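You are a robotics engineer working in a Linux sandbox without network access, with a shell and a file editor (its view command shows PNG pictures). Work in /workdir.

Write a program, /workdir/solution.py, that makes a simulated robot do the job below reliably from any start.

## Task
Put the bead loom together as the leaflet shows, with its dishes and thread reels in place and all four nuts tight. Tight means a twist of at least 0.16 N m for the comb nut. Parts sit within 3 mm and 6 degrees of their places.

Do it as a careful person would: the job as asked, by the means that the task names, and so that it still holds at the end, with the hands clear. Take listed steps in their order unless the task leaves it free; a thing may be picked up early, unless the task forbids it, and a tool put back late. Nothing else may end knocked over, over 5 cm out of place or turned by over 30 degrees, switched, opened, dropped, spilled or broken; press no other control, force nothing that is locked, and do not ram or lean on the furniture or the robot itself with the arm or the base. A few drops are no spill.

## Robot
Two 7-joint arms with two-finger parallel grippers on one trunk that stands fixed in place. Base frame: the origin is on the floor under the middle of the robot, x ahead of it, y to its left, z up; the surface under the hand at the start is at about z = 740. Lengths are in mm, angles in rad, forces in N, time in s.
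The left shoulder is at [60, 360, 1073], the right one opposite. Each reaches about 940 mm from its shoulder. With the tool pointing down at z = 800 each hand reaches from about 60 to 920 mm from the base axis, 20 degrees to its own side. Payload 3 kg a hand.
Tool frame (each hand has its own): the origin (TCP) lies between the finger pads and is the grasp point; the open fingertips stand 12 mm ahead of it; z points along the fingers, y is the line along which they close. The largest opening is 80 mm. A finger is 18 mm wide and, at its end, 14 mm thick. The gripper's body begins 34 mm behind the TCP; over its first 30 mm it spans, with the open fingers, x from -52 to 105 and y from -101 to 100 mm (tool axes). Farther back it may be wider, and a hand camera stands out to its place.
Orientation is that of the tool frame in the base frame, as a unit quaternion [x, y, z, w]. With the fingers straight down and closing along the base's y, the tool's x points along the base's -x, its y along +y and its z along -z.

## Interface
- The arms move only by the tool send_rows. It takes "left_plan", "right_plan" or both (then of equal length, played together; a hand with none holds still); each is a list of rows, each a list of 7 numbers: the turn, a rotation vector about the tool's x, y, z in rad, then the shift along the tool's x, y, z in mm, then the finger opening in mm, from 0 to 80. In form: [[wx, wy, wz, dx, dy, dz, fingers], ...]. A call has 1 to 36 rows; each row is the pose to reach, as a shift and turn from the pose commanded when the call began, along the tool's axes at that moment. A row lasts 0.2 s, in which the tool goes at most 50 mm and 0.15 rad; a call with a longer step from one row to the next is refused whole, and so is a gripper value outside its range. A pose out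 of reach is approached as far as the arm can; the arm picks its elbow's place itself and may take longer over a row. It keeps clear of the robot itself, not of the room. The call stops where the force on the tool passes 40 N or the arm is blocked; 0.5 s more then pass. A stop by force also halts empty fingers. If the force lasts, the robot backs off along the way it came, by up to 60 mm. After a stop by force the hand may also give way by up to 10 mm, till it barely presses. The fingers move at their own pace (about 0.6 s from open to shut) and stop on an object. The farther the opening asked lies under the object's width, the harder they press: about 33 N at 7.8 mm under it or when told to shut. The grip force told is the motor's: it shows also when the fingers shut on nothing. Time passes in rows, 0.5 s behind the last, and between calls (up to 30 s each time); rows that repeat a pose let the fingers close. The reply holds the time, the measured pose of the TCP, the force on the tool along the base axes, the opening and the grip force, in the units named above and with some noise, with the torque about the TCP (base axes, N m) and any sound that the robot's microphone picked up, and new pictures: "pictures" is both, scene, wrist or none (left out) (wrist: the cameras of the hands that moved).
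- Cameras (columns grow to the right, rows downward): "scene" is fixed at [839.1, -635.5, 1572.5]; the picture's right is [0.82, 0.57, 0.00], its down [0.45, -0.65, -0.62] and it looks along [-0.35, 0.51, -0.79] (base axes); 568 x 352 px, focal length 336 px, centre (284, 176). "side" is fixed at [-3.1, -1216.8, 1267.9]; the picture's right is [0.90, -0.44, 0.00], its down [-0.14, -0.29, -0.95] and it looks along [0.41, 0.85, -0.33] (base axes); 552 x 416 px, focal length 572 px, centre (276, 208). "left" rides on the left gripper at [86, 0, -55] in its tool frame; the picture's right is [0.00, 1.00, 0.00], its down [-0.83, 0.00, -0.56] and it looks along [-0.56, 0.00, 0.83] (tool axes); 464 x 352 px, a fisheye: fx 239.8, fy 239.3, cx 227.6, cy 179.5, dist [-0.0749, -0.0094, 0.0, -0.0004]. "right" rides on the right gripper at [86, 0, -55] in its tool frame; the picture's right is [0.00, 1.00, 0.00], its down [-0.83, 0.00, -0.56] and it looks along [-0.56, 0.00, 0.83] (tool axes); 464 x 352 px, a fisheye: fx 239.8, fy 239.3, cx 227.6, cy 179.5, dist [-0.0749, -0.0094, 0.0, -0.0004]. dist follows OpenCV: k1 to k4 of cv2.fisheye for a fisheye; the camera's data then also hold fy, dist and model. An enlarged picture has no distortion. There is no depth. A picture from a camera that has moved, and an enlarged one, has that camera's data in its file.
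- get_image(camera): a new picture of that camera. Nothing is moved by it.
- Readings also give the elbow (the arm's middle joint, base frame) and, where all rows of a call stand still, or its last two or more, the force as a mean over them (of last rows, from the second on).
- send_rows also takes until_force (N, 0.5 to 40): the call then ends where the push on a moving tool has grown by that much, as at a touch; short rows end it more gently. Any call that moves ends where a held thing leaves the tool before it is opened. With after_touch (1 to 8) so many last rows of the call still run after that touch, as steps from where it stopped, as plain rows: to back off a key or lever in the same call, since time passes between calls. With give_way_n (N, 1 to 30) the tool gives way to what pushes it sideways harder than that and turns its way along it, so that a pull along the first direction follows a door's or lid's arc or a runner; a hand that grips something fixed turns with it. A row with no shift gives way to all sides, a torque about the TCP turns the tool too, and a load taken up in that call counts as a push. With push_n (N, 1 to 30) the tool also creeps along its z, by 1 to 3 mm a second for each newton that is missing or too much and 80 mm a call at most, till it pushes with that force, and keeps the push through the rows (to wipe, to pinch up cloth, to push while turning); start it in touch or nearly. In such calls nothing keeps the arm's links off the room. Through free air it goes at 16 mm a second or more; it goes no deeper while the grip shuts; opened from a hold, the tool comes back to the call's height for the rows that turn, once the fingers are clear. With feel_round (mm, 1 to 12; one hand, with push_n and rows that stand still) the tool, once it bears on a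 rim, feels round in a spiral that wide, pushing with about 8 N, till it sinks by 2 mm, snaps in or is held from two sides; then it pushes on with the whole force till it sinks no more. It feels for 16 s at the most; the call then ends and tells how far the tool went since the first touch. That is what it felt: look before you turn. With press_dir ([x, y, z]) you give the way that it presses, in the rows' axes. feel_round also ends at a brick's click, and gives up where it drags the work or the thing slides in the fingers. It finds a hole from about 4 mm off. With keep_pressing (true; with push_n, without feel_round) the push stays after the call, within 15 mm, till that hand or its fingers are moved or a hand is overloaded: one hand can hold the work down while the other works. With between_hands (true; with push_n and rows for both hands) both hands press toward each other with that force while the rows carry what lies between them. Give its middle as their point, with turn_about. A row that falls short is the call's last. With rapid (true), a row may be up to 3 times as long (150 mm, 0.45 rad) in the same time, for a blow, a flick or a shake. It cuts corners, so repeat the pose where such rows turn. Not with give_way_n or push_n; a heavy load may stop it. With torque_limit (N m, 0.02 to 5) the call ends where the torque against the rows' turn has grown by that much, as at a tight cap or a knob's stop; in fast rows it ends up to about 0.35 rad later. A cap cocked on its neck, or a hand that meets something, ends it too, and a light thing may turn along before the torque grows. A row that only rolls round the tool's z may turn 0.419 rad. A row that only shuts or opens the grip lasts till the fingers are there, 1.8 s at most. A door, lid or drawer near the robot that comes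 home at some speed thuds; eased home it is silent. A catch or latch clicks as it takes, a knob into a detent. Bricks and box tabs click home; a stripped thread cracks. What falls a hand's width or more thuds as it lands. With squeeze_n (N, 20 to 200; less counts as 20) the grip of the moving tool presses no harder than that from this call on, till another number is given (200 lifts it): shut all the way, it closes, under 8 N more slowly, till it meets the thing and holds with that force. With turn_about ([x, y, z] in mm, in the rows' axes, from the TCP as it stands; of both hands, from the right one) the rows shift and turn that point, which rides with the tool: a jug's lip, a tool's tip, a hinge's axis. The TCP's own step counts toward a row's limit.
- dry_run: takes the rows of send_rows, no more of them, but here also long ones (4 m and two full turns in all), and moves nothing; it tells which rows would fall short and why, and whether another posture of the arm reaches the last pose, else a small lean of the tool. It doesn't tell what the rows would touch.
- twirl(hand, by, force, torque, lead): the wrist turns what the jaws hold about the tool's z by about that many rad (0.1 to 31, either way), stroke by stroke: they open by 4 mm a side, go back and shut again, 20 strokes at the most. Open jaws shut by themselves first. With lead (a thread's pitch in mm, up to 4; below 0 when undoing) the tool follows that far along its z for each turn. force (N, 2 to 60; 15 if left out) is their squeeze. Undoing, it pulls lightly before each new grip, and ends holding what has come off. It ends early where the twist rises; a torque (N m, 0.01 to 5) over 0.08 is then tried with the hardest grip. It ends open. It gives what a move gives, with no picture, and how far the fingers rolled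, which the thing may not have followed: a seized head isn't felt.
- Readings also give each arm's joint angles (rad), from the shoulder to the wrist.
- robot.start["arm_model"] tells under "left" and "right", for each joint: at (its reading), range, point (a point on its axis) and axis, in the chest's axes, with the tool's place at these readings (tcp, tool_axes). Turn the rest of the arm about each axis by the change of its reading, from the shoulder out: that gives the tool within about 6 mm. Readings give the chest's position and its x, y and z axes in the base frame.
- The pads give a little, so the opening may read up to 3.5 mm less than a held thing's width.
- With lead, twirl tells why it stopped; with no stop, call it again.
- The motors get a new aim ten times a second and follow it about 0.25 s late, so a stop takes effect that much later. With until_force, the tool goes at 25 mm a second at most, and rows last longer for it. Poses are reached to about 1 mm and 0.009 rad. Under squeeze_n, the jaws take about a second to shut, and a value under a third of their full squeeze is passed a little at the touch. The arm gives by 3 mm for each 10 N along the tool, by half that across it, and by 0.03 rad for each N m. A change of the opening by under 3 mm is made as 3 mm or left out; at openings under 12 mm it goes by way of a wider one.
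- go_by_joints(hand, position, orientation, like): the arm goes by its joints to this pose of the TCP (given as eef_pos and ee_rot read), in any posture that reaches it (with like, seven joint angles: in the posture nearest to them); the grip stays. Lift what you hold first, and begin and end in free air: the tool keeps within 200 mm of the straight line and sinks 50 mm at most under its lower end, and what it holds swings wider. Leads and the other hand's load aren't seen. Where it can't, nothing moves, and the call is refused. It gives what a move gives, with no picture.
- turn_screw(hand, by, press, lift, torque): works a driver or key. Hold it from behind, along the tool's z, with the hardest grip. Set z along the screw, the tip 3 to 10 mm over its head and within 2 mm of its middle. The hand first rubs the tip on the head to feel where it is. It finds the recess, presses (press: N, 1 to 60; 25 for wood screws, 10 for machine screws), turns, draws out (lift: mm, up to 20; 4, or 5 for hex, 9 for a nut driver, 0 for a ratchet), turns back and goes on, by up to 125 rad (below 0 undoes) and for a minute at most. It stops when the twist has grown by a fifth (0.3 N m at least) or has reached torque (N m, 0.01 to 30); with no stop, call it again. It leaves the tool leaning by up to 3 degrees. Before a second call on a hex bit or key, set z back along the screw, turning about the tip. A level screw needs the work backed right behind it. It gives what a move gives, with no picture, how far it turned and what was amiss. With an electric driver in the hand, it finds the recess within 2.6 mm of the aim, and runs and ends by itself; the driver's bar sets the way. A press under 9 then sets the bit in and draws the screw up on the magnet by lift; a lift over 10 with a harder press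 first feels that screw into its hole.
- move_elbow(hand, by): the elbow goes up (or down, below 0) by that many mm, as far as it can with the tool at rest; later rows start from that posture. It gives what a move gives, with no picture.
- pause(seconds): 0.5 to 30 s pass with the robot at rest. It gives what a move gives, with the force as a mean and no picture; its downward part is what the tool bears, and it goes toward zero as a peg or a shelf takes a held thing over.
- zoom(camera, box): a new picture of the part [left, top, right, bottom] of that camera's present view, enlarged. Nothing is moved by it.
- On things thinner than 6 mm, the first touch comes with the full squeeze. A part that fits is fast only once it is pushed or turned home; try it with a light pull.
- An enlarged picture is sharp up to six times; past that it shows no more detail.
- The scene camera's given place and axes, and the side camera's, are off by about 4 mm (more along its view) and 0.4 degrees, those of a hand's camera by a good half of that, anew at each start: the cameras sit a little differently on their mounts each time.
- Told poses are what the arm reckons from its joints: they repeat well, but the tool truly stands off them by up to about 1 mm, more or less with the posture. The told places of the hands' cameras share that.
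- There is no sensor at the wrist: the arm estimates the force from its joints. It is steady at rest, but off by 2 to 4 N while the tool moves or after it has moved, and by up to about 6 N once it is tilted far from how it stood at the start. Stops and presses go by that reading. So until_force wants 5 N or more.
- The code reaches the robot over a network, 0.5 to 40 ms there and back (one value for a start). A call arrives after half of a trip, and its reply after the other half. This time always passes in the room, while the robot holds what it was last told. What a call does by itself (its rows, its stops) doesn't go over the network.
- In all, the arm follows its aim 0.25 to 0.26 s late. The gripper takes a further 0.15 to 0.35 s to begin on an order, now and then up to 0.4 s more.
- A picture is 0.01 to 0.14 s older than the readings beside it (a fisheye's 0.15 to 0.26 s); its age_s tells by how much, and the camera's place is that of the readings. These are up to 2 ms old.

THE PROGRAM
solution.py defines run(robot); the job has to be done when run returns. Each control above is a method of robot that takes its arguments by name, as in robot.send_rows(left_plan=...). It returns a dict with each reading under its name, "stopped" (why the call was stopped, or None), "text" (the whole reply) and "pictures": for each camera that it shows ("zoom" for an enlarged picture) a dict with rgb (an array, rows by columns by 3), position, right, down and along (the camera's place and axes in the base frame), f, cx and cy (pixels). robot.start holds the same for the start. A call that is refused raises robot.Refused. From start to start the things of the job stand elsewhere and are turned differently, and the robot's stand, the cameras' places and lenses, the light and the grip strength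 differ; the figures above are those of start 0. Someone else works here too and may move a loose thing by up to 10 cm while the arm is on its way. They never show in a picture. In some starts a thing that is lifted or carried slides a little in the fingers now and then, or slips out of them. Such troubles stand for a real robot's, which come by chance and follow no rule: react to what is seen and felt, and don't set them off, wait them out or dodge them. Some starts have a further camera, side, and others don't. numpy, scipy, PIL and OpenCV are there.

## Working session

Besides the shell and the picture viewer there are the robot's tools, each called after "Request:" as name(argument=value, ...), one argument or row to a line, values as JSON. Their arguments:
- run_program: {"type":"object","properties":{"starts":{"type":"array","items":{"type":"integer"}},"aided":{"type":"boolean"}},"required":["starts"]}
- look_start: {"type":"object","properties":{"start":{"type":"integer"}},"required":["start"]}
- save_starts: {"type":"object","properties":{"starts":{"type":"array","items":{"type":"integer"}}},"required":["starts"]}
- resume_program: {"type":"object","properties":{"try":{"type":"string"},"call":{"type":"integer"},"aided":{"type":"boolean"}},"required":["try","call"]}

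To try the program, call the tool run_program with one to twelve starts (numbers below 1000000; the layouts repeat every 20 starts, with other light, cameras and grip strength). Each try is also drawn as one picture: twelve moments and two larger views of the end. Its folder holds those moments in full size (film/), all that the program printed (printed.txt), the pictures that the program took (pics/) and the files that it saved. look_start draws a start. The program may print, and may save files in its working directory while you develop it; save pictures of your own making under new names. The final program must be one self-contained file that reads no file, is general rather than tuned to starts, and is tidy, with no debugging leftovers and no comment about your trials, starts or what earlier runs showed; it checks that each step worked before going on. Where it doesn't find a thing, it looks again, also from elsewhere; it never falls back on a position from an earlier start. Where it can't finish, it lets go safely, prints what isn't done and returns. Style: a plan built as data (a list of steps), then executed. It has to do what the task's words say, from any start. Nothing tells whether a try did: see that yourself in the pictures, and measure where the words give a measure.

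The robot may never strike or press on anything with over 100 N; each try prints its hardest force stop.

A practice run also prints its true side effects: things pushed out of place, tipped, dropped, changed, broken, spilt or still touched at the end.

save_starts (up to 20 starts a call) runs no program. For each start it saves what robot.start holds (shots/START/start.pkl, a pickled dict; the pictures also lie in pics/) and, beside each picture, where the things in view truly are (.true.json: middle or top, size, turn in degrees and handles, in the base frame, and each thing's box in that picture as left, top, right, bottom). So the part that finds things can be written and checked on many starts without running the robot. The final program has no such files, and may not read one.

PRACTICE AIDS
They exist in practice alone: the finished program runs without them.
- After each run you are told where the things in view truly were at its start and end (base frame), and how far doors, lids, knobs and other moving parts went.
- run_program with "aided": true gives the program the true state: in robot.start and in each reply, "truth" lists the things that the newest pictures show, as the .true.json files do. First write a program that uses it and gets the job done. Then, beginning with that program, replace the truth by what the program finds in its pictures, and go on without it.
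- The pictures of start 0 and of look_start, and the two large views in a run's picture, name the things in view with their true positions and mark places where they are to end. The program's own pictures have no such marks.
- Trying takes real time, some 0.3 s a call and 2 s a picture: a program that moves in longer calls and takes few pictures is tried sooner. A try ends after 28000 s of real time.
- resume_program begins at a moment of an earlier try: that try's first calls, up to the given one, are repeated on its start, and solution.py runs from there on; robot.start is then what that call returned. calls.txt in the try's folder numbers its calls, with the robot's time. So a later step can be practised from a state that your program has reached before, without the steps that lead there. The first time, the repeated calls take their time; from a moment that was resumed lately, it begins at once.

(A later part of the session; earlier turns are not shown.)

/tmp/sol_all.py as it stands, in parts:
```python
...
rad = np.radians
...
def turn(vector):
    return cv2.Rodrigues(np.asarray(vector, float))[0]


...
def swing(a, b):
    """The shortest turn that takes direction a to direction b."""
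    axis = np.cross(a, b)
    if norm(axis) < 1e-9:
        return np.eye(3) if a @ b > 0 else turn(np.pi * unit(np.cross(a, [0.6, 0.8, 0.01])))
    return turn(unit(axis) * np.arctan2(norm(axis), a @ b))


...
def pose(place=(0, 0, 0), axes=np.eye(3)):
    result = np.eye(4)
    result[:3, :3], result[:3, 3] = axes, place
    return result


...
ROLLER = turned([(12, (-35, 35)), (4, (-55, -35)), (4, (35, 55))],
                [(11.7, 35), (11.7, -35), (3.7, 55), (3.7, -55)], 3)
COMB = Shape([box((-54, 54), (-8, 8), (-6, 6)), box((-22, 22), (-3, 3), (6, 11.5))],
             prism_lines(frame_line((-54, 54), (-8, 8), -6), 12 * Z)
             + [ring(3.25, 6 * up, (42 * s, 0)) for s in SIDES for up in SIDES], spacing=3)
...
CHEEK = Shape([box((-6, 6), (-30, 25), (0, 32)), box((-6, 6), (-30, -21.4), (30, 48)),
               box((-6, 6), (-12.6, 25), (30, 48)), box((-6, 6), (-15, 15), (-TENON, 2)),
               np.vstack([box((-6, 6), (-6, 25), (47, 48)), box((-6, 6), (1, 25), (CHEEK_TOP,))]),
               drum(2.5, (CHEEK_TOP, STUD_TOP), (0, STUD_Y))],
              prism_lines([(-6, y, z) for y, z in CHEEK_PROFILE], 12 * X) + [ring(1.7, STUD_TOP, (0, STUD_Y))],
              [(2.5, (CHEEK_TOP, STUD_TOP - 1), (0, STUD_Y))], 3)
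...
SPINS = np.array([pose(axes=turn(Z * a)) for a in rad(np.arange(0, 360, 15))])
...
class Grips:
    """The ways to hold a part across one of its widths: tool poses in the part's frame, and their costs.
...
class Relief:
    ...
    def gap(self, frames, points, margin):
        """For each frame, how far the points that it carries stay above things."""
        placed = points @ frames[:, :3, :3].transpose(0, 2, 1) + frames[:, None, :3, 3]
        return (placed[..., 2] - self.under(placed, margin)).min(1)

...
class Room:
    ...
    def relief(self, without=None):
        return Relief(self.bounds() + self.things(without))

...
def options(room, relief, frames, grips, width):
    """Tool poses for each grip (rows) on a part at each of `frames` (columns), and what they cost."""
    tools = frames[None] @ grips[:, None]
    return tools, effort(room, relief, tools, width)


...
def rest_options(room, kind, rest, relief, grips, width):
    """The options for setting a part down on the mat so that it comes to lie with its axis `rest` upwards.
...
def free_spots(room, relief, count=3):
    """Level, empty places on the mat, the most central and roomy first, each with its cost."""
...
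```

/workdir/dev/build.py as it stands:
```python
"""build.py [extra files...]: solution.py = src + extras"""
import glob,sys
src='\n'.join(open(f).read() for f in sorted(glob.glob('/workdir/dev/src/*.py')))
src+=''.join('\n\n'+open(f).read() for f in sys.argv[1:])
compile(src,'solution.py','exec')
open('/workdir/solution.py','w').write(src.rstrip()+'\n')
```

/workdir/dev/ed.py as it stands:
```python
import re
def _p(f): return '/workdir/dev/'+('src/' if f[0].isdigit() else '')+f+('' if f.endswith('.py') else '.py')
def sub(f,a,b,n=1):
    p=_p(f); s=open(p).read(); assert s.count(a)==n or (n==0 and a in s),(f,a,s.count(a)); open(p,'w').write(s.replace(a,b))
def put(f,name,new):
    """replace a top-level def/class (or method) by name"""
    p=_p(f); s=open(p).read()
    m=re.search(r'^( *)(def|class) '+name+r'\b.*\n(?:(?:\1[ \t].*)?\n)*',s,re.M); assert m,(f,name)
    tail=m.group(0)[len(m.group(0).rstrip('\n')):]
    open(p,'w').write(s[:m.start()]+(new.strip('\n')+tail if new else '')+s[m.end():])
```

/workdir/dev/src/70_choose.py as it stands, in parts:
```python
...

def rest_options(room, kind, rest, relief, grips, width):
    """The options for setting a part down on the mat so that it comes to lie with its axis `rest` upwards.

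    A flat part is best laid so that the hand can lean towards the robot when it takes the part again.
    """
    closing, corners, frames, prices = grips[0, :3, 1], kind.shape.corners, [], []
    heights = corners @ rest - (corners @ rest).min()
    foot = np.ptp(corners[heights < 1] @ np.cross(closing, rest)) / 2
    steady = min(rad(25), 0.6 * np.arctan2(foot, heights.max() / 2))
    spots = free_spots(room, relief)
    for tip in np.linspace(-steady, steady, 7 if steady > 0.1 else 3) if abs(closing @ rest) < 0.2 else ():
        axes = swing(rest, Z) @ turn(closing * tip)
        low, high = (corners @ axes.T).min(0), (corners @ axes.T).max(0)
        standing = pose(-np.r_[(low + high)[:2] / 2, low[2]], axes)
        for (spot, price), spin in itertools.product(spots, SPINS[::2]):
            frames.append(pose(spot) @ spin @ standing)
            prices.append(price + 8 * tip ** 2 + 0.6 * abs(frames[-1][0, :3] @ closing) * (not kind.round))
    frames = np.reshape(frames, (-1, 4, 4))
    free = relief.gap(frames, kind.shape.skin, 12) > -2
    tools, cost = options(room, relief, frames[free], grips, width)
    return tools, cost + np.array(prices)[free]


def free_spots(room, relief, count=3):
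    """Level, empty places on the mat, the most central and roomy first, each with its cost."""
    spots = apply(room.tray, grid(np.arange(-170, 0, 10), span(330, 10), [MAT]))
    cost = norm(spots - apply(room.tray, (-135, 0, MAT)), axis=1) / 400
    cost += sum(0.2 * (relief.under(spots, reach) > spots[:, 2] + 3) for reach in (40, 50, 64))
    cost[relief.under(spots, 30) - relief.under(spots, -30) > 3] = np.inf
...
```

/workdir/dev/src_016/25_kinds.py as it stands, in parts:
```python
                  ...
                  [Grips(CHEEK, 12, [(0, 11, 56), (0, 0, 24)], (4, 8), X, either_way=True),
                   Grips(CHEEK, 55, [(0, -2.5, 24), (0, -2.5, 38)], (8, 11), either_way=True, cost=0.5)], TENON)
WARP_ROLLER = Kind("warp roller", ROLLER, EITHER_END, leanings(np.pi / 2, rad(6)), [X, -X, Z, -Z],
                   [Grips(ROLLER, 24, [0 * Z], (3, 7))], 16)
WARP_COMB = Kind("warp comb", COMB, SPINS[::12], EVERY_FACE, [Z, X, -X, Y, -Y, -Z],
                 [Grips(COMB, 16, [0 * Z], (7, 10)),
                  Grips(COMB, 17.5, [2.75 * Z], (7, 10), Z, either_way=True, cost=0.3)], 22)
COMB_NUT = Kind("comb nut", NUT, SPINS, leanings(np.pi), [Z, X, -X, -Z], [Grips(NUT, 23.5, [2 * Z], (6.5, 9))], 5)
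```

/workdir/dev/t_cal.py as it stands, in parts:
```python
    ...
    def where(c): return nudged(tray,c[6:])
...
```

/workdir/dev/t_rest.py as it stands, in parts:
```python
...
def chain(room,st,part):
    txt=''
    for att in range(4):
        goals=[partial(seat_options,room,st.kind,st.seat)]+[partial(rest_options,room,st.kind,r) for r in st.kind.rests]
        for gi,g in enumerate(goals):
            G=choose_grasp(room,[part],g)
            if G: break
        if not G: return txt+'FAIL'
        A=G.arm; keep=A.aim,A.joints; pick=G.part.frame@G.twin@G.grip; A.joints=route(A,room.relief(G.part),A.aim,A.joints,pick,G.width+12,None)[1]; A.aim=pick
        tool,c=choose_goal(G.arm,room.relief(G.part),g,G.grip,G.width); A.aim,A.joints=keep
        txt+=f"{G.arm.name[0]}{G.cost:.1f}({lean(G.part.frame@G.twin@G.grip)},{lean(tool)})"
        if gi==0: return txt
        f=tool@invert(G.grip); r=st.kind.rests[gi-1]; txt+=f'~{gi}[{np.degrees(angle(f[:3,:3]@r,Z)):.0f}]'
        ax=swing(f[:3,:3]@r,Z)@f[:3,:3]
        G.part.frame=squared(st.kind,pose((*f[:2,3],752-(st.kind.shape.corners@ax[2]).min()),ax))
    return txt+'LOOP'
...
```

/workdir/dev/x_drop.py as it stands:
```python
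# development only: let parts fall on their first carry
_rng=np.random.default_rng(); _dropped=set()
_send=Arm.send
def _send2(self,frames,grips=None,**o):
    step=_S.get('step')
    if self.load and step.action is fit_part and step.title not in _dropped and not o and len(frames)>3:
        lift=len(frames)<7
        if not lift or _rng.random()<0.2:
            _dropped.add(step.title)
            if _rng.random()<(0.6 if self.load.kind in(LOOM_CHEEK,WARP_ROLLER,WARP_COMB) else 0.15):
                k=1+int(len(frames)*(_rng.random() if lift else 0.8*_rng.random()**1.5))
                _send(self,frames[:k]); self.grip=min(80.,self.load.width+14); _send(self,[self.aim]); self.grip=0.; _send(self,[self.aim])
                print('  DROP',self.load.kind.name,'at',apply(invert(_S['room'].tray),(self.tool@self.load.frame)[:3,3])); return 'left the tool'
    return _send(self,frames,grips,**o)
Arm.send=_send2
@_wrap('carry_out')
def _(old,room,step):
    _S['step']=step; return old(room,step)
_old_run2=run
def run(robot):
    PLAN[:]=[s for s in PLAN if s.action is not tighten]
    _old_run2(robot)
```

```bash
cd /workdir/dev; python - <<'E'
from ed import *
put('70_choose','rest_options','''def rest_options(room, kind, rest, relief, grips, width):
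    """The options for setting a part down on the mat so that it comes to lie with its axis `rest` upwards."""
    def standing(tip):
        axes = swing(rest, Z) @ turn(closing * tip)
        low, high = (corners @ axes.T).min(0), (corners @ axes.T).max(0)
        return pose(-np.r_[(low + high)[:2] / 2, low[2]], axes)

    closing, corners = grips[0, :3, 1], kind.shape.corners
    spots = free_spots(room, relief) if abs(closing @ rest) < 0.2 else []
    places = np.reshape([pose(spot) @ spin for spot, _ in spots for spin in SPINS[::2]], (-1, 4, 4))
    prices = np.repeat([price for _, price in spots], len(SPINS[::2])) + outlook(room, kind, rest, relief, places @ standing(0))
    heights = corners @ rest - (corners @ rest).min()
    foot = np.ptp(corners[heights < 1] @ np.cross(closing, rest)) / 2
    tips = np.linspace(-1, 1, 7) * min(rad(25), 0.6 * np.arctan2(foot, heights.max() / 2))
    tools, cost = options(room, relief, np.vstack([places @ standing(tip) for tip in tips]), grips, width)
    return tools, cost + np.add.outer(8 * tips ** 2, prices).ravel()


def outlook(room, kind, rest, relief, frames):
    """For a part left at each of `frames`, the least cost of taking it again to turn it onto a better rest."""
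    better = np.array(kind.rests[:max(1, [axis is rest for axis in kind.rests].index(True))])
    cost = np.full(len(frames), 3.0)
    for grips in kind.grips:
        useful = grips.frames[(grips.frames[:, :3, 2] @ better.T < -0.6).any(1) & (grips.costs == grips.costs.min())
                              | False]
        cost = np.minimum(cost, options(room, relief, frames, useful, grips.width)[1].min(0, initial=np.inf))
    return np.where(relief.gap(frames, kind.shape.skin, 12) > -2, cost, np.inf)
''')
sub('70_choose','''        useful = grips.frames[(grips.frames[:, :3, 2] @ better.T < -0.6).any(1) & (grips.costs == grips.costs.min())
                              | False]
''','''        useful = grips.frames[(grips.frames[:, :3, 2] @ better.T < -0.6).any(1)]
''')
sub('25_kinds','''(8, 11), either_way=True, cost=0.5)]''','''(8, 11), either_way=True, cost=0.5),
                   Grips(CHEEK, 30, [(0, 0, -12)], (8, 11), either_way=True, cost=1),
                   Grips(CHEEK, 48, [(0, -27, 24)], (8, 11), Z, either_way=True, cost=1),
                   Grips(CHEEK, 66, [(0, 27, 33)], (8, 11), Z, either_way=True, cost=1)]''')
sub('25_kinds','''Grips(ROLLER, 24, [0 * Z], (3, 7))''','''Grips(ROLLER, 24, [0 * Z, 22 * Z], (3, 7))''')
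sub('25_kinds','''Grips(COMB, 16, [0 * Z], (7, 10))''','''Grips(COMB, 16, [0 * X, 20 * X, 40 * X], (7, 10))''')
sub('25_kinds','''Z, either_way=True, cost=0.3)], 22)''','''Z, either_way=True, cost=0.3),
                  Grips(COMB, 12, [38 * X], (7, 10), Z, either_way=True, cost=0.6)], 22)''')
E
time OMP_NUM_THREADS=1 python t_rest.py > /tmp/o.txt;  grep -E "LOOP|FAIL|~.*~" /tmp/o.txt; awk '{print $NF}' /tmp/o.txt | tr '\n' ' '
```

```text
14 right comb -Z at [ -70. -260.] r2.6(30,56)~2[4]r1.4(38,44)~1[8]r0.6(0,0) 9s
16 near right cheek X at [-100.  -45.] r2.0(0,0)~2[0]l1.4(0,0)~2[0]r2.6(45,41)~1[4]r0.4(0,0) 38s
9 near right cheek -X at [-166.  -15.] r1.3(0,0)~3[0]r2.5(45,41)~1[4]r0.4(0,0) 35s
16 near right cheek -X at [-100.  -45.] l1.9(0,0)~3[0]r2.4(30,56)~1[4]r0.3(0,0) 23s
19 near right cheek -X at [-152.   -7.] r1.3(0,0)~3[0]r2.5(45,41)~1[4]r0.4(0,0) 34s
4s 3s 5s 4s 5s 4s 4s 9s 4s 4s 1s 4s 0s 1s 1s 12s 8s 11s 38s 11s 11s 35s 11s 23s 34s 8s 0s 0s 0s 0s 8s 9s 8s 0s 0s 1s 0s 0s 0s 1s 7s 6s 6s 6s 6s 
real	2m38.942s
user	4m16.374s
sys	0m49.496s
```

```bash
cd /workdir; python dev/build.py dev/x_log.py dev/x_drop.py; rm -rf dev/src_016; cp -r dev/src dev/src_016; cat dev/tr.sh
```

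```text
#!/bin/sh
# setbacks and oddities of runs: tr.sh 014
for d in /workdir/runs/$1*; do echo "## $d $(grep '== hands' $d/log.txt | sed 's/.*real/real/')"; grep -v -E ' v-?[0-9]+ (== |  (take|held|refit|inhand|tray|slide True|confirm|identify|set down|  elbow)|calibrated|leaflet)' $d/log.txt | cut -c1-${2:-170} | awk '{k=$0; sub(/^ *[0-9.]+ #[0-9]+ v[0-9]+/,"",k); if(k!=p) print; else n++; p=k} END{if(n) print "(+" n " repeats)"}'; done
```

Request:
run_program(
  starts=[0,4,7,9,14,15,16,19],
  aided=true,
)

```text
start 0: the program ran to its end; ended at 1327 s after 1016 calls; force stops 0; side effects: none; picture: runs/016_start0/film.png
truly, at the start (base frame, mm): loom cheek middle [630.0, 153.0, 808.0], turned -90.0 degrees; loom cheek middle [630.0, 253.0, 808.0], turned -90.0 degrees; loom cheek middle [630.0, -282.0, 808.0], turned 90.0 degrees; loom cheek middle [630.0, -382.0, 808.0], turned 90.0 degrees; warp roller middle [475.0, 190.0, 772.0], turned 90.0 degrees; warp comb middle [475.0, 130.0, 768.0], turned -90.0 degrees; bead dish middle [384.0, -47.0, 759.0], turned -101.0 degrees; thread reel middle [505.0, -364.0, 768.0], turned 125.0 degrees; warp roller middle [475.0, -320.0, 772.0], turned 90.0 degrees; warp comb middle [475.0, -260.0, 768.0], turned -90.0 degrees; bead dish middle [672.0, -337.0, 763.0], turned -93.0 degrees; thread reel middle [591.0, 237.0, 768.0], turned 148.0 degrees; comb nut middle [535.0, 245.0, 759.0], turned -44.0 degrees; comb nut middle [396.0, 282.0, 759.0], turned 30.0 degrees; comb nut middle [427.0, -444.0, 751.0], turned 17.0 degrees; comb nut middle [649.0, -464.0, 747.0], turned -150.0 degrees
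truly, at the end (base frame, mm): loom cheek middle [637.0, 62.0, 812.0], turned -90.0 degrees; loom cheek middle [553.0, 62.0, 812.0], turned -90.0 degrees; loom cheek middle [637.0, -192.0, 812.0], turned 90.0 degrees; loom cheek middle [553.0, -192.0, 812.0], turned 90.0 degrees; warp roller middle [595.0, 76.0, 812.0], turned -90.0 degrees; warp comb middle [595.0, 47.0, 851.0], turned -90.0 degrees; bead dish middle [574.0, -31.0, 780.0], turned 19.0 degrees; thread reel middle [633.0, -30.0, 792.0], turned 66.0 degrees; warp roller middle [596.0, -206.0, 812.0], turned -90.0 degrees; warp comb middle [595.0, -176.0, 851.0], turned 90.0 degrees; bead dish middle [573.0, -99.0, 780.0], turned -35.0 degrees; thread reel middle [633.0, -99.0, 792.0], turned 159.0 degrees; comb nut middle [637.0, 47.0, 866.0], turned -14.0 degrees; comb nut middle [553.0, 47.0, 866.0], turned -14.0 degrees; comb nut middle [553.0, -176.0, 866.0], turned 81.0 degrees; comb nut middle [637.0, -176.0, 866.0], turned -180.0 degrees
11 setbacks;  1327.0 #1016 v166 The loom is put together.

start 4: the program ran to its end; ended at 1634 s after 1151 calls; force stops 0; side effects: none; picture: runs/016_start4/film.png
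truly, at the start (base frame, mm): loom cheek middle [530.0, 153.0, 808.0], turned -90.0 degrees; loom cheek middle [530.0, 253.0, 808.0], turned -90.0 degrees; loom cheek middle [530.0, -282.0, 808.0], turned 90.0 degrees; loom cheek middle [530.0, -382.0, 808.0], turned 90.0 degrees; warp roller middle [375.0, 190.0, 772.0], turned 90.0 degrees; warp comb middle [375.0, 130.0, 768.0], turned -90.0 degrees; bead dish middle [305.0, -99.0, 763.0], turned 98.0 degrees; thread reel middle [498.0, -461.0, 756.0], turned -65.0 degrees; warp roller middle [375.0, -320.0, 772.0], turned 90.0 degrees; warp comb middle [375.0, -260.0, 768.0], turned -90.0 degrees; bead dish middle [477.0, -294.0, 763.0], turned -155.0 degrees; thread reel middle [272.0, 259.0, 756.0], turned -132.0 degrees; comb nut middle [285.0, 95.0, 750.0], turned -28.0 degrees; comb nut middle [519.0, 341.0, 747.0], turned -43.0 degrees; comb nut middle [565.0, -421.0, 759.0], turned -141.0 degrees; comb nut middle [588.0, -348.0, 751.0], turned -97.0 degrees
truly, at the end (base frame, mm): loom cheek middle [537.0, 62.0, 812.0], turned -90.0 degrees; loom cheek middle [453.0, -193.0, 812.0], turned 90.0 degrees; loom cheek middle [453.0, 63.0, 812.0], turned -89.0 degrees; loom cheek middle [537.0, -192.0, 812.0], turned 90.0 degrees; warp roller middle [496.0, 77.0, 812.0], turned 89.0 degrees; warp comb middle [495.0, -177.0, 851.0], turned 91.0 degrees; bead dish middle [473.0, -31.0, 780.0], turned 143.0 degrees; thread reel middle [533.0, -31.0, 792.0], turned -135.0 degrees; warp roller middle [496.0, -206.0, 812.0], turned 90.0 degrees; warp comb middle [495.0, 47.0, 851.0], turned 89.0 degrees; bead dish middle [473.0, -99.0, 780.0], turned 85.0 degrees; thread reel middle [533.0, -100.0, 792.0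], turned 77.0 degrees; comb nut middle [537.0, -177.0, 866.0], turned -132.0 degrees; comb nut middle [537.0, 47.0, 866.0], turned -42.0 degrees; comb nut middle [453.0, 47.0, 866.0], turned -50.0 degrees; comb nut middle [453.0, -177.0, 866.0], turned -156.0 degrees
17 setbacks;  1634.0 #1151 v187 The loom is put together.

start 7: the program ran to its end; ended at 1403 s after 1075 calls; force stops 0; side effects: none; picture: runs/016_start7/film.png
truly, at the start (base frame, mm): loom cheek middle [580.0, 153.0, 808.0], turned -90.0 degrees; loom cheek middle [580.0, 253.0, 808.0], turned -90.0 degrees; loom cheek middle [580.0, -282.0, 808.0], turned 90.0 degrees; loom cheek middle [580.0, -382.0, 808.0], turned 90.0 degrees; warp roller middle [425.0, 190.0, 772.0], turned 90.0 degrees; warp comb middle [425.0, 130.0, 768.0], turned -90.0 degrees; bead dish middle [320.0, 65.0, 751.0], turned -146.0 degrees; thread reel middle [309.0, -45.0, 756.0], turned -134.0 degrees; warp roller middle [425.0, -320.0, 772.0], turned 90.0 degrees; warp comb middle [425.0, -260.0, 768.0], turned -90.0 degrees; bead dish middle [323.0, -134.0, 757.0], turned -63.0 degrees; thread reel middle [526.0, 145.0, 768.0], turned -12.0 degrees; comb nut middle [455.0, 51.0, 759.0], turned -32.0 degrees; comb nut middle [651.0, 186.0, 747.0], turned 21.0 degrees; comb nut middle [648.0, -360.0, 747.0], turned 114.0 degrees; comb nut middle [313.0, -430.0, 747.0], turned -5.0 degrees
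truly, at the end (base frame, mm): loom cheek middle [587.0, 63.0, 812.0], turned -90.0 degrees; loom cheek middle [503.0, 63.0, 812.0], turned -91.0 degrees; loom cheek middle [587.0, -192.0, 812.0], turned 90.0 degrees; loom cheek middle [503.0, -192.0, 812.0], turned 90.0 degrees; warp roller middle [546.0, 78.0, 812.0], turned 90.0 degrees; warp comb middle [546.0, -176.0, 851.0], turned 90.0 degrees; bead dish middle [524.0, -31.0, 780.0], turned 93.0 degrees; thread reel middle [584.0, -31.0, 792.0], turned 2.0 degrees; warp roller middle [545.0, -206.0, 812.0], turned 90.0 degrees; warp comb middle [545.0, 48.0, 851.0], turned -90.0 degrees; bead dish middle [523.0, -98.0, 780.0], turned 59.0 degrees; thread reel middle [584.0, -99.0, 792.0], turned -179.0 degrees; comb nut middle [587.0, -176.0, 861.0], turned -91.0 degrees; comb nut middle [587.0, 48.0, 866.0], turned -8.0 degrees; comb nut middle [503.0, 47.0, 866.0], turned 171.0 degrees; comb nut middle [313.0, -430.0, 747.0], turned -5.0 degrees
21 setbacks;  1402.9 #1075 v188 Not done: near right nut on its stud; hands clear

start 9: the program ran to its end; ended at 1368 s after 1099 calls; force stops 0; side effects: none; picture: runs/016_start9/film.png
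truly, at the start (base frame, mm): loom cheek middle [630.0, 153.0, 808.0], turned -90.0 degrees; loom cheek middle [630.0, 253.0, 808.0], turned -90.0 degrees; loom cheek middle [630.0, -282.0, 808.0], turned 90.0 degrees; loom cheek middle [630.0, -382.0, 808.0], turned 90.0 degrees; warp roller middle [475.0, 190.0, 772.0], turned 90.0 degrees; warp comb middle [475.0, 130.0, 768.0], turned -90.0 degrees; bead dish middle [383.0, -214.0, 759.0], turned -12.0 degrees; thread reel middle [401.0, -449.0, 756.0], turned -54.0 degrees; warp roller middle [475.0, -320.0, 772.0], turned 90.0 degrees; warp comb middle [475.0, -260.0, 768.0], turned -90.0 degrees; bead dish middle [470.0, -405.0, 763.0], turned 42.0 degrees; thread reel middle [408.0, -57.0, 768.0], turned -17.0 degrees; comb nut middle [492.0, 315.0, 750.0], turned 9.0 degrees; comb nut middle [385.0, 126.0, 750.0], turned 61.0 degrees; comb nut middle [578.0, -334.0, 759.0], turned -112.0 degrees; comb nut middle [370.0, -114.0, 747.0], turned -61.0 degrees
truly, at the end (base frame, mm): loom cheek middle [637.0, 63.0, 812.0], turned -89.0 degrees; loom cheek middle [553.0, 63.0, 812.0], turned -90.0 degrees; loom cheek middle [637.0, -192.0, 812.0], turned 90.0 degrees; loom cheek middle [553.0, -192.0, 812.0], turned 90.0 degrees; warp roller middle [595.0, 77.0, 812.0], turned -90.0 degrees; warp comb middle [595.0, -177.0, 851.0], turned 90.0 degrees; bead dish middle [574.0, -31.0, 780.0], turned 12.0 degrees; thread reel middle [634.0, -31.0, 792.0], turned -56.0 degrees; warp roller middle [595.0, -206.0, 812.0], turned 90.0 degrees; warp comb middle [595.0, 47.0, 851.0], turned -90.0 degrees; bead dish middle [573.0, -99.0, 780.0], turned 55.0 degrees; thread reel middle [634.0, -99.0, 792.0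], turned -78.0 degrees; comb nut middle [637.0, -176.0, 866.0], turned 12.0 degrees; comb nut middle [553.0, 47.0, 866.0], turned 32.0 degrees; comb nut middle [637.0, 47.0, 866.0], turned -53.0 degrees; comb nut middle [609.0, 35.0, 783.0], turned 47.0 degrees
23 setbacks;  1367.9 #1099 v181 Not done: near right nut on its stud; hands clear

start 14: the program ran to its end; ended at 1204 s after 865 calls; force stops 0; side effects: none; picture: runs/016_start14/film.png
truly, at the start (base frame, mm): loom cheek middle [630.0, 153.0, 808.0], turned -90.0 degrees; loom cheek middle [630.0, 253.0, 808.0], turned -90.0 degrees; loom cheek middle [630.0, -282.0, 808.0], turned 90.0 degrees; loom cheek middle [630.0, -382.0, 808.0], turned 90.0 degrees; warp roller middle [475.0, 190.0, 772.0], turned 90.0 degrees; warp comb middle [475.0, 130.0, 768.0], turned -90.0 degrees; bead dish middle [439.0, 292.0, 763.0], turned 64.0 degrees; thread reel middle [362.0, -36.0, 756.0], turned -163.0 degrees; warp roller middle [475.0, -320.0, 772.0], turned 90.0 degrees; warp comb middle [475.0, -260.0, 768.0], turned -90.0 degrees; bead dish middle [448.0, -138.0, 763.0], turned 88.0 degrees; thread reel middle [447.0, -218.0, 768.0], turned -171.0 degrees; comb nut middle [365.0, 293.0, 747.0], turned -110.0 degrees; comb nut middle [381.0, 126.0, 747.0], turned 156.0 degrees; comb nut middle [436.0, -414.0, 759.0], turned 75.0 degrees; comb nut middle [365.0, -218.0, 747.0], turned -4.0 degrees
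truly, at the end (base frame, mm): loom cheek middle [637.0, 63.0, 812.0], turned -90.0 degrees; loom cheek middle [553.0, -192.0, 812.0], turned 90.0 degrees; loom cheek middle [553.0, 63.0, 812.0], turned -90.0 degrees; loom cheek middle [637.0, -192.0, 812.0], turned 90.0 degrees; warp roller middle [595.0, 78.0, 812.0], turned -90.0 degrees; warp comb middle [475.0, 130.0, 768.0], turned -90.0 degrees; bead dish middle [573.0, -98.0, 780.0], turned 49.0 degrees; thread reel middle [634.0, -30.0, 792.0], turned 63.0 degrees; warp roller middle [506.0, -283.0, 764.0], turned 104.0 degrees; warp comb middle [470.0, -239.0, 766.0], turned -73.0 degrees; bead dish middle [573.0, -30.0, 780.0], turned 73.0 degrees; thread reel middle [633.0, -98.0, 792.0], turned 144.0 degrees; comb nut middle [365.0, 293.0, 747.0], turned -110.0 degrees; comb nut middle [381.0, 126.0, 747.0], turned 156.0 degrees; comb nut middle [436.0, -414.0, 759.0], turned 75.0 degrees; comb nut middle [365.0, -218.0, 747.0], turned -4.0 degrees
20 setbacks;  1203.5 #865 v150 Not done: right roller; left comb; right comb; far left nut on its stud; near left nut on it

start 15: the program ran to its end; ended at 1347 s after 1135 calls; force stops 0; side effects: none; picture: runs/016_start15/film.png
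truly, at the start (base frame, mm): loom cheek middle [580.0, 203.0, 808.0], turned -90.0 degrees; loom cheek middle [580.0, 303.0, 808.0], turned -90.0 degrees; loom cheek middle [580.0, -232.0, 808.0], turned 90.0 degrees; loom cheek middle [580.0, -332.0, 808.0], turned 90.0 degrees; warp roller middle [425.0, 240.0, 772.0], turned 90.0 degrees; warp comb middle [425.0, 180.0, 768.0], turned -90.0 degrees; bead dish middle [349.0, 122.0, 763.0], turned -74.0 degrees; thread reel middle [419.0, -404.0, 756.0], turned 77.0 degrees; warp roller middle [425.0, -270.0, 772.0], turned 90.0 degrees; warp comb middle [425.0, -210.0, 768.0], turned -90.0 degrees; bead dish middle [635.0, -260.0, 759.0], turned 86.0 degrees; thread reel middle [327.0, -68.0, 756.0], turned 10.0 degrees; comb nut middle [542.0, 295.0, 759.0], turned 59.0 degrees; comb nut middle [546.0, 224.0, 759.0], turned -152.0 degrees; comb nut middle [575.0, -431.0, 747.0], turned 69.0 degrees; comb nut middle [334.0, -374.0, 751.0], turned -89.0 degrees
truly, at the end (base frame, mm): loom cheek middle [587.0, 112.0, 812.0], turned -90.0 degrees; loom cheek middle [503.0, 113.0, 812.0], turned -90.0 degrees; loom cheek middle [587.0, -142.0, 812.0], turned 90.0 degrees; loom cheek middle [503.0, -142.0, 812.0], turned 90.0 degrees; warp roller middle [545.0, 127.0, 812.0], turned -90.0 degrees; warp comb middle [545.0, 97.0, 851.0], turned -90.0 degrees; bead dish middle [523.0, 20.0, 780.0], turned -118.0 degrees; thread reel middle [583.0, 19.0, 792.0], turned 65.0 degrees; warp roller middle [545.0, -157.0, 812.0], turned 90.0 degrees; warp comb middle [545.0, -127.0, 851.0], turned -90.0 degrees; bead dish middle [523.0, -49.0, 780.0], turned 145.0 degrees; thread reel middle [582.0, -49.0, 792.0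], turned 83.0 degrees; comb nut middle [503.0, 97.0, 866.0], turned 28.0 degrees; comb nut middle [587.0, 97.0, 866.0], turned -37.0 degrees; comb nut middle [587.0, -127.0, 866.0], turned 55.0 degrees; comb nut middle [503.0, -126.0, 866.0], turned 148.0 degrees
5 setbacks;  1347.0 #1135 v204 The loom is put together.

start 16: the program ran to its end; ended at 1221 s after 929 calls; force stops 0; side effects: none; picture: runs/016_start16/film.png
truly, at the start (base frame, mm): loom cheek middle [680.0, 302.0, 808.0], turned -90.0 degrees; loom cheek middle [680.0, 402.0, 808.0], turned -90.0 degrees; loom cheek middle [680.0, -132.0, 808.0], turned 90.0 degrees; loom cheek middle [680.0, -232.0, 808.0], turned 90.0 degrees; warp roller middle [525.0, 340.0, 772.0], turned 90.0 degrees; warp comb middle [525.0, 280.0, 768.0], turned -90.0 degrees; bead dish middle [430.0, -150.0, 758.0], turned 179.0 degrees; thread reel middle [634.0, -234.0, 768.0], turned 80.0 degrees; warp roller middle [525.0, -170.0, 772.0], turned 90.0 degrees; warp comb middle [525.0, -110.0, 768.0], turned -90.0 degrees; bead dish middle [453.0, -7.0, 763.0], turned 162.0 degrees; thread reel middle [453.0, 225.0, 768.0], turned -13.0 degrees; comb nut middle [453.0, 108.0, 759.0], turned -81.0 degrees; comb nut middle [435.0, 292.0, 750.0], turned -110.0 degrees; comb nut middle [749.0, -208.0, 747.0], turned 57.0 degrees; comb nut middle [433.0, -309.0, 747.0], turned -133.0 degrees
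truly, at the end (base frame, mm): loom cheek middle [688.0, 213.0, 812.0], turned -90.0 degrees; loom cheek middle [604.0, 213.0, 812.0], turned -90.0 degrees; loom cheek middle [687.0, -42.0, 812.0], turned 90.0 degrees; loom cheek middle [603.0, -43.0, 812.0], turned 90.0 degrees; warp roller middle [647.0, 227.0, 812.0], turned 90.0 degrees; warp comb middle [525.0, 280.0, 768.0], turned -90.0 degrees; bead dish middle [624.0, 51.0, 780.0], turned -69.0 degrees; thread reel middle [684.0, 119.0, 792.0], turned -78.0 degrees; warp roller middle [518.0, 65.0, 764.0], turned 90.0 degrees; warp comb middle [525.0, -110.0, 768.0], turned -90.0 degrees; bead dish middle [623.0, 119.0, 780.0], turned -163.0 degrees; thread reel middle [684.0, 51.0, 792.0], turned 17.0 degrees; comb nut middle [453.0, 108.0, 759.0], turned -81.0 degrees; comb nut middle [435.0, 292.0, 750.0], turned -110.0 degrees; comb nut middle [749.0, -208.0, 747.0], turned 57.0 degrees; comb nut middle [433.0, -309.0, 747.0], turned -133.0 degrees
15 setbacks;  1221.3 #929 v162 Not done: left roller; right roller; left comb; right comb; far left nut on its stud; near l

start 19: the program ran to its end; ended at 974 s after 769 calls; force stops 0; side effects: none; picture: runs/016_start19/film.png
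truly, at the start (base frame, mm): loom cheek middle [580.0, 253.0, 808.0], turned -90.0 degrees; loom cheek middle [580.0, 353.0, 808.0], turned -90.0 degrees; loom cheek middle [580.0, -182.0, 808.0], turned 90.0 degrees; loom cheek middle [580.0, -282.0, 808.0], turned 90.0 degrees; warp roller middle [425.0, 290.0, 772.0], turned 90.0 degrees; warp comb middle [425.0, 230.0, 768.0], turned -90.0 degrees; bead dish middle [531.0, 282.0, 763.0], turned -33.0 degrees; thread reel middle [351.0, -262.0, 768.0], turned -156.0 degrees; warp roller middle [425.0, -220.0, 772.0], turned 90.0 degrees; warp comb middle [425.0, -160.0, 768.0], turned -90.0 degrees; bead dish middle [529.0, -258.0, 763.0], turned -148.0 degrees; thread reel middle [355.0, 72.0, 768.0], turned -113.0 degrees; comb nut middle [322.0, 275.0, 747.0], turned -3.0 degrees; comb nut middle [309.0, 210.0, 747.0], turned 23.0 degrees; comb nut middle [422.0, -319.0, 759.0], turned 44.0 degrees; comb nut middle [679.0, -254.0, 747.0], turned -143.0 degrees
truly, at the end (base frame, mm): loom cheek middle [587.0, 162.0, 812.0], turned -90.0 degrees; loom cheek middle [503.0, 162.0, 812.0], turned -90.0 degrees; loom cheek middle [587.0, -92.0, 812.0], turned 90.0 degrees; loom cheek middle [503.0, -92.0, 812.0], turned 90.0 degrees; warp roller middle [546.0, 177.0, 812.0], turned -90.0 degrees; warp comb middle [545.0, -77.0, 851.0], turned 90.0 degrees; bead dish middle [523.0, 69.0, 780.0], turned 88.0 degrees; thread reel middle [583.0, 69.0, 792.0], turned -80.0 degrees; warp roller middle [546.0, -106.0, 812.0], turned 90.0 degrees; warp comb middle [545.0, 146.0, 851.0], turned 90.0 degrees; bead dish middle [523.0, 1.0, 780.0], turned 92.0 degrees; thread reel middle [583.0, 2.0, 792.0], turned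 173.0 degrees; comb nut middle [503.0, 147.0, 866.0], turned -92.0 degrees; comb nut middle [587.0, 147.0, 866.0], turned -53.0 degrees; comb nut middle [503.0, -77.0, 866.0], turned 75.0 degrees; comb nut middle [587.0, -77.0, 866.0], turned -142.0 degrees
4 setbacks;   974.4 #769 v130 The loom is put together.
```

```bash
cd /workdir; for s in 7 9 14 16; do dev/tr.sh 016_start$s 190 | head -42; done
```

```text
## /workdir/runs/016_start7 real 1488 cpu 210
  451.5 #338 v61   DROP loom cheek at [ 34.33 315.6   68.17]
  451.5 #338 v61 near left cheek: the left arm did not get where it should: left the tool
  550.8 #422 v75   DROP loom cheek at [  35.45 -315.52   68.76]
  550.8 #422 v75 near right cheek: the right arm did not get where it should: left the tool
  614.5 #477 v85   DROP warp roller at [-118.8   254.81   55.99]
  614.5 #477 v85 left roller: the right arm did not get where it should: left the tool
  698.7 #542 v94   DROP warp roller at [-118.27 -255.38   79.73]
  698.7 #542 v94 right roller: the right arm did not get where it should: left the tool
  785.7 #610 v104   DROP warp comb at [-119.84  195.54   71.55]
  785.7 #610 v104 left comb: the left arm did not get where it should: left the tool
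  868.5 #671 v113 right comb: the warp comb has to be looked for
 1129.2 #882 v156   slide False [ 0.33 -0.66 17.93] F [0.9 0.2 0.7] calls 4
 1129.2 #882 v156 right comb: the warp comb did not go in
 1157.1 #894 v158     send_rows {'push_n': 8, 'feel_round': 2, 'press_dir': [-0.7945981546764677, 0.0008868282976299863, 0.6071350641499159]} stopped in row 3 (left hand): it sank and bears 
 1269.2 #983 v171     send_rows {}  {'heard': 'thud'}
 1270.3 #984 v171   DROP comb nut at [-67.15  77.68 142.22]
 1270.3 #984 v171 far right nut on its stud: the right arm did not get where it should: left the tool
 1340.8 #1037 v181 far right nut on its stud: the comb nut has to be looked for
 1378.2 #1072 v188 near right nut on its stud: the right camera finds no viewpoint
 1402.9 #1075 v188 Not done: near right nut on its stud; hands clear
(+12 repeats)
## /workdir/runs/016_start9 real 1444 cpu 204
  240.7 #189 v37     send_rows {} stopped in row 11 (left hand): the held thing left the tool; the commanded pose is now the measured one {}
  240.7 #189 v37 left dish: the left arm did not get where it should: stopped in row 11 (left hand): the held thing left the tool; the commanded pose is now the measured one
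  470.7 #382 v67   DROP loom cheek at [-11.22 200.46  70.97]
  470.7 #382 v67 near left cheek: the left arm did not get where it should: left the tool
  547.3 #446 v76   DROP loom cheek at [  35.32 -215.2    68.13]
  547.3 #446 v76 far right cheek: the right arm did not get where it should: left the tool
  616.6 #507 v85   DROP loom cheek at [  18.31 -277.14   68.6 ]
  616.6 #507 v85 near right cheek: the right arm did not get where it should: left the tool
  688.2 #569 v94   DROP warp roller at [-119.43  255.45   79.18]
  688.2 #569 v94 left roller: the left arm did not get where it should: left the tool
  798.7 #659 v108   DROP warp comb at [-119.44  195.48   77.28]
  798.7 #659 v108 left comb: the left arm did not get where it should: left the tool
  876.0 #723 v117   DROP warp comb at [-120.45  172.47   53.87]
  876.0 #723 v117 right comb: the right arm did not get where it should: left the tool
  926.5 #754 v121 right comb: the warp comb has to be looked for
  959.3 #780 v125     send_rows {} stopped in row 6 (right hand): the held thing left the tool; the commanded pose is now the measured one {'heard': 'thud'}
  959.3 #780 v125 right comb: the right arm did not get where it should: stopped in row 6 (right hand): the held thing left the tool; the commanded pose is now the measured one
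 1045.6 #844 v134   DROP comb nut at [ 11.89  91.48 139.77]
 1045.6 #844 v134 far left nut on its stud: the left arm did not get where it should: left the tool
 1117.8 #903 v143     send_rows {} stopped in row 14 (right hand): the held thing left the tool; the commanded pose is now the measured one {}
 1117.8 #903 v143 near left nut on its stud: the right arm did not get where it should: stopped in row 14 (right hand): the held thing left the tool; the commanded pose is now the measured o
 1194.5 #963 v152   DROP comb nut at [-102.32  380.83   94.4 ]
 1194.5 #963 v152 far right nut on its stud: the left arm did not get where it should: left the tool
 1250.0 #1005 v159 near right nut on its stud: the comb nut has to be looked for
 1367.9 #1099 v181 Not done: near right nut on its stud; hands clear
(+11 repeats)
## /workdir/runs/016_start14 real 1326 cpu 268
  474.8 #381 v74   DROP loom cheek at [-26.47 162.78  73.17]
  474.8 #381 v74 near left cheek: the left arm did not get where it should: left the tool
  527.1 #420 v80   slide False [ 0.28  0.63 15.03] F [-1.   1.3  1.9] calls 7
  527.1 #420 v80 near left cheek: the loom cheek did not go in
  564.3 #454 v85   DROP loom cheek at [  37.08 -276.46   68.36]
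  564.3 #454 v85 far right cheek: the right arm did not get where it should: left the tool
  637.9 #514 v94   DROP loom cheek at [-54.06  87.55 158.07]
  637.9 #514 v94 near right cheek: the left arm did not get where it should: left the tool
  684.5 #541 v98 near right cheek: the loom cheek has to be looked for
 1078.3 #773 v128   DROP warp roller at [ -90.45 -226.75  126.88]
 1078.3 #773 v128 right roller: the right arm did not get where it should: left the tool
 1085.4 #782 v130 right roller: the warp roller has to be looked for
 1203.5 #865 v150 Not done: right roller; left comb; right comb; far left nut on its stud; near left nut on its stud; far right nut on its stud; near right nut on its stud; hands clear
(+14 repeats)
## /workdir/runs/016_start16 real 1584 cpu 177
  208.7 #173 v36   DROP bead dish at [-158.82  -66.64   51.61]
  208.7 #173 v36 left dish: the left arm did not get where it should: left the tool
  282.0 #235 v45   DROP bead dish at [-54.92 -67.06  66.71]
  282.0 #235 v45 right dish: the left arm did not get where it should: left the tool
  439.3 #359 v64   DROP loom cheek at [ 34.   215.17  68.09]
  439.3 #359 v64 far left cheek: the left arm did not get where it should: left the tool
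  503.5 #414 v73   DROP loom cheek at [ 33.51 315.58  68.42]
  503.5 #414 v73 near left cheek: the left arm did not get where it should: left the tool
  638.8 #527 v92   DROP warp roller at [ -1.05 141.72 126.39]
  638.8 #527 v92 left roller: the left arm did not get where it should: left the tool
  892.4 #739 v134   slide False [ 2.07 -1.48 15.06] F [-0.2  1.6  1.7] calls 7
  892.4 #739 v134 left roller: the warp roller did not go in
  927.6 #758 v137     send_rows {'push_n': 8, 'feel_round': 2, 'press_dir': [0.15354921295277715, 0.0018401104066243972, 0.9881392883573014]}  {'the left tool went since the first touch': [-
  927.6 #758 v137   slide False [ 1.49  1.4  24.4 ] F [-1.9  0.5  7.2] calls 8
  927.6 #758 v137 left roller: the warp roller did not go in
  959.1 #773 v139     send_rows {'push_n': 8, 'feel_round': 2, 'press_dir': [0.1574864708958052, -0.00015796035195166016, 0.987521132195819]}  {'the left tool went since the first touch': [-
  959.1 #773 v139   slide False [ 1.73 -2.36 24.03] F [3.2 1.2 6.5] calls 8
  959.1 #773 v139 left roller: the warp roller did not go in
  973.8 #779 v139 left roller: the warp roller has to be looked for
 1020.0 #816 v145   slide False [ 2.19 -0.49 19.33] F [-1.4  2.4  0.8] calls 7
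 1020.0 #816 v145 left roller: the warp roller did not go in
 1055.4 #835 v148     send_rows {'push_n': 8, 'feel_round': 2, 'press_dir': [0.2889506792324078, -0.0, 0.9573439846633656]}  {'the left tool went since the first touch': [-1.0, 2.4, 0.0]}
 1055.4 #835 v148   slide False [ 1.35  1.94 20.62] F [-1.6  1.2  7.9] calls 8
 1055.4 #835 v148 left roller: the warp roller did not go in
 1074.3 #845 v149 left roller: the warp roller has to be looked for
 1127.6 #882 v156   slide False [ 1.59 -0.73 21.53] F [1.3 1.4 1. ] calls 7
 1127.6 #882 v156 left roller: the warp roller did not go in
 1163.0 #901 v159     send_rows {'push_n': 8, 'feel_round': 2, 'press_dir': [-0.12970977762181415, -0.003991070080671204, 0.9915439702549308]}  {'the left tool went since the first touch': [
 1163.0 #901 v159   slide False [ 1.05 -1.84 18.4 ] F [3.7 2.  7.5] calls 8
 1163.0 #901 v159 left roller: the warp roller did not go in
 1203.5 #920 v162     send_rows {'push_n': 8, 'feel_round': 2, 'press_dir': [-0.10580376992750905, 0.002208200316741855, 0.9943845765700952]}  {'the left tool went since the first touch': [-
 1203.5 #920 v162   slide False [ 1.71  1.75 24.02] F [-1.1 -0.3  8.3] calls 8
 1203.5 #920 v162 left roller: the warp roller did not go in
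 1217.2 #926 v162 left roller: the warp roller has to be looked for
 1221.3 #929 v162 Not done: left roller; right roller; left comb; right comb; far left nut on its stud; near left nut on its stud; far right nut on its stud; near right nut on its stud; hand
```

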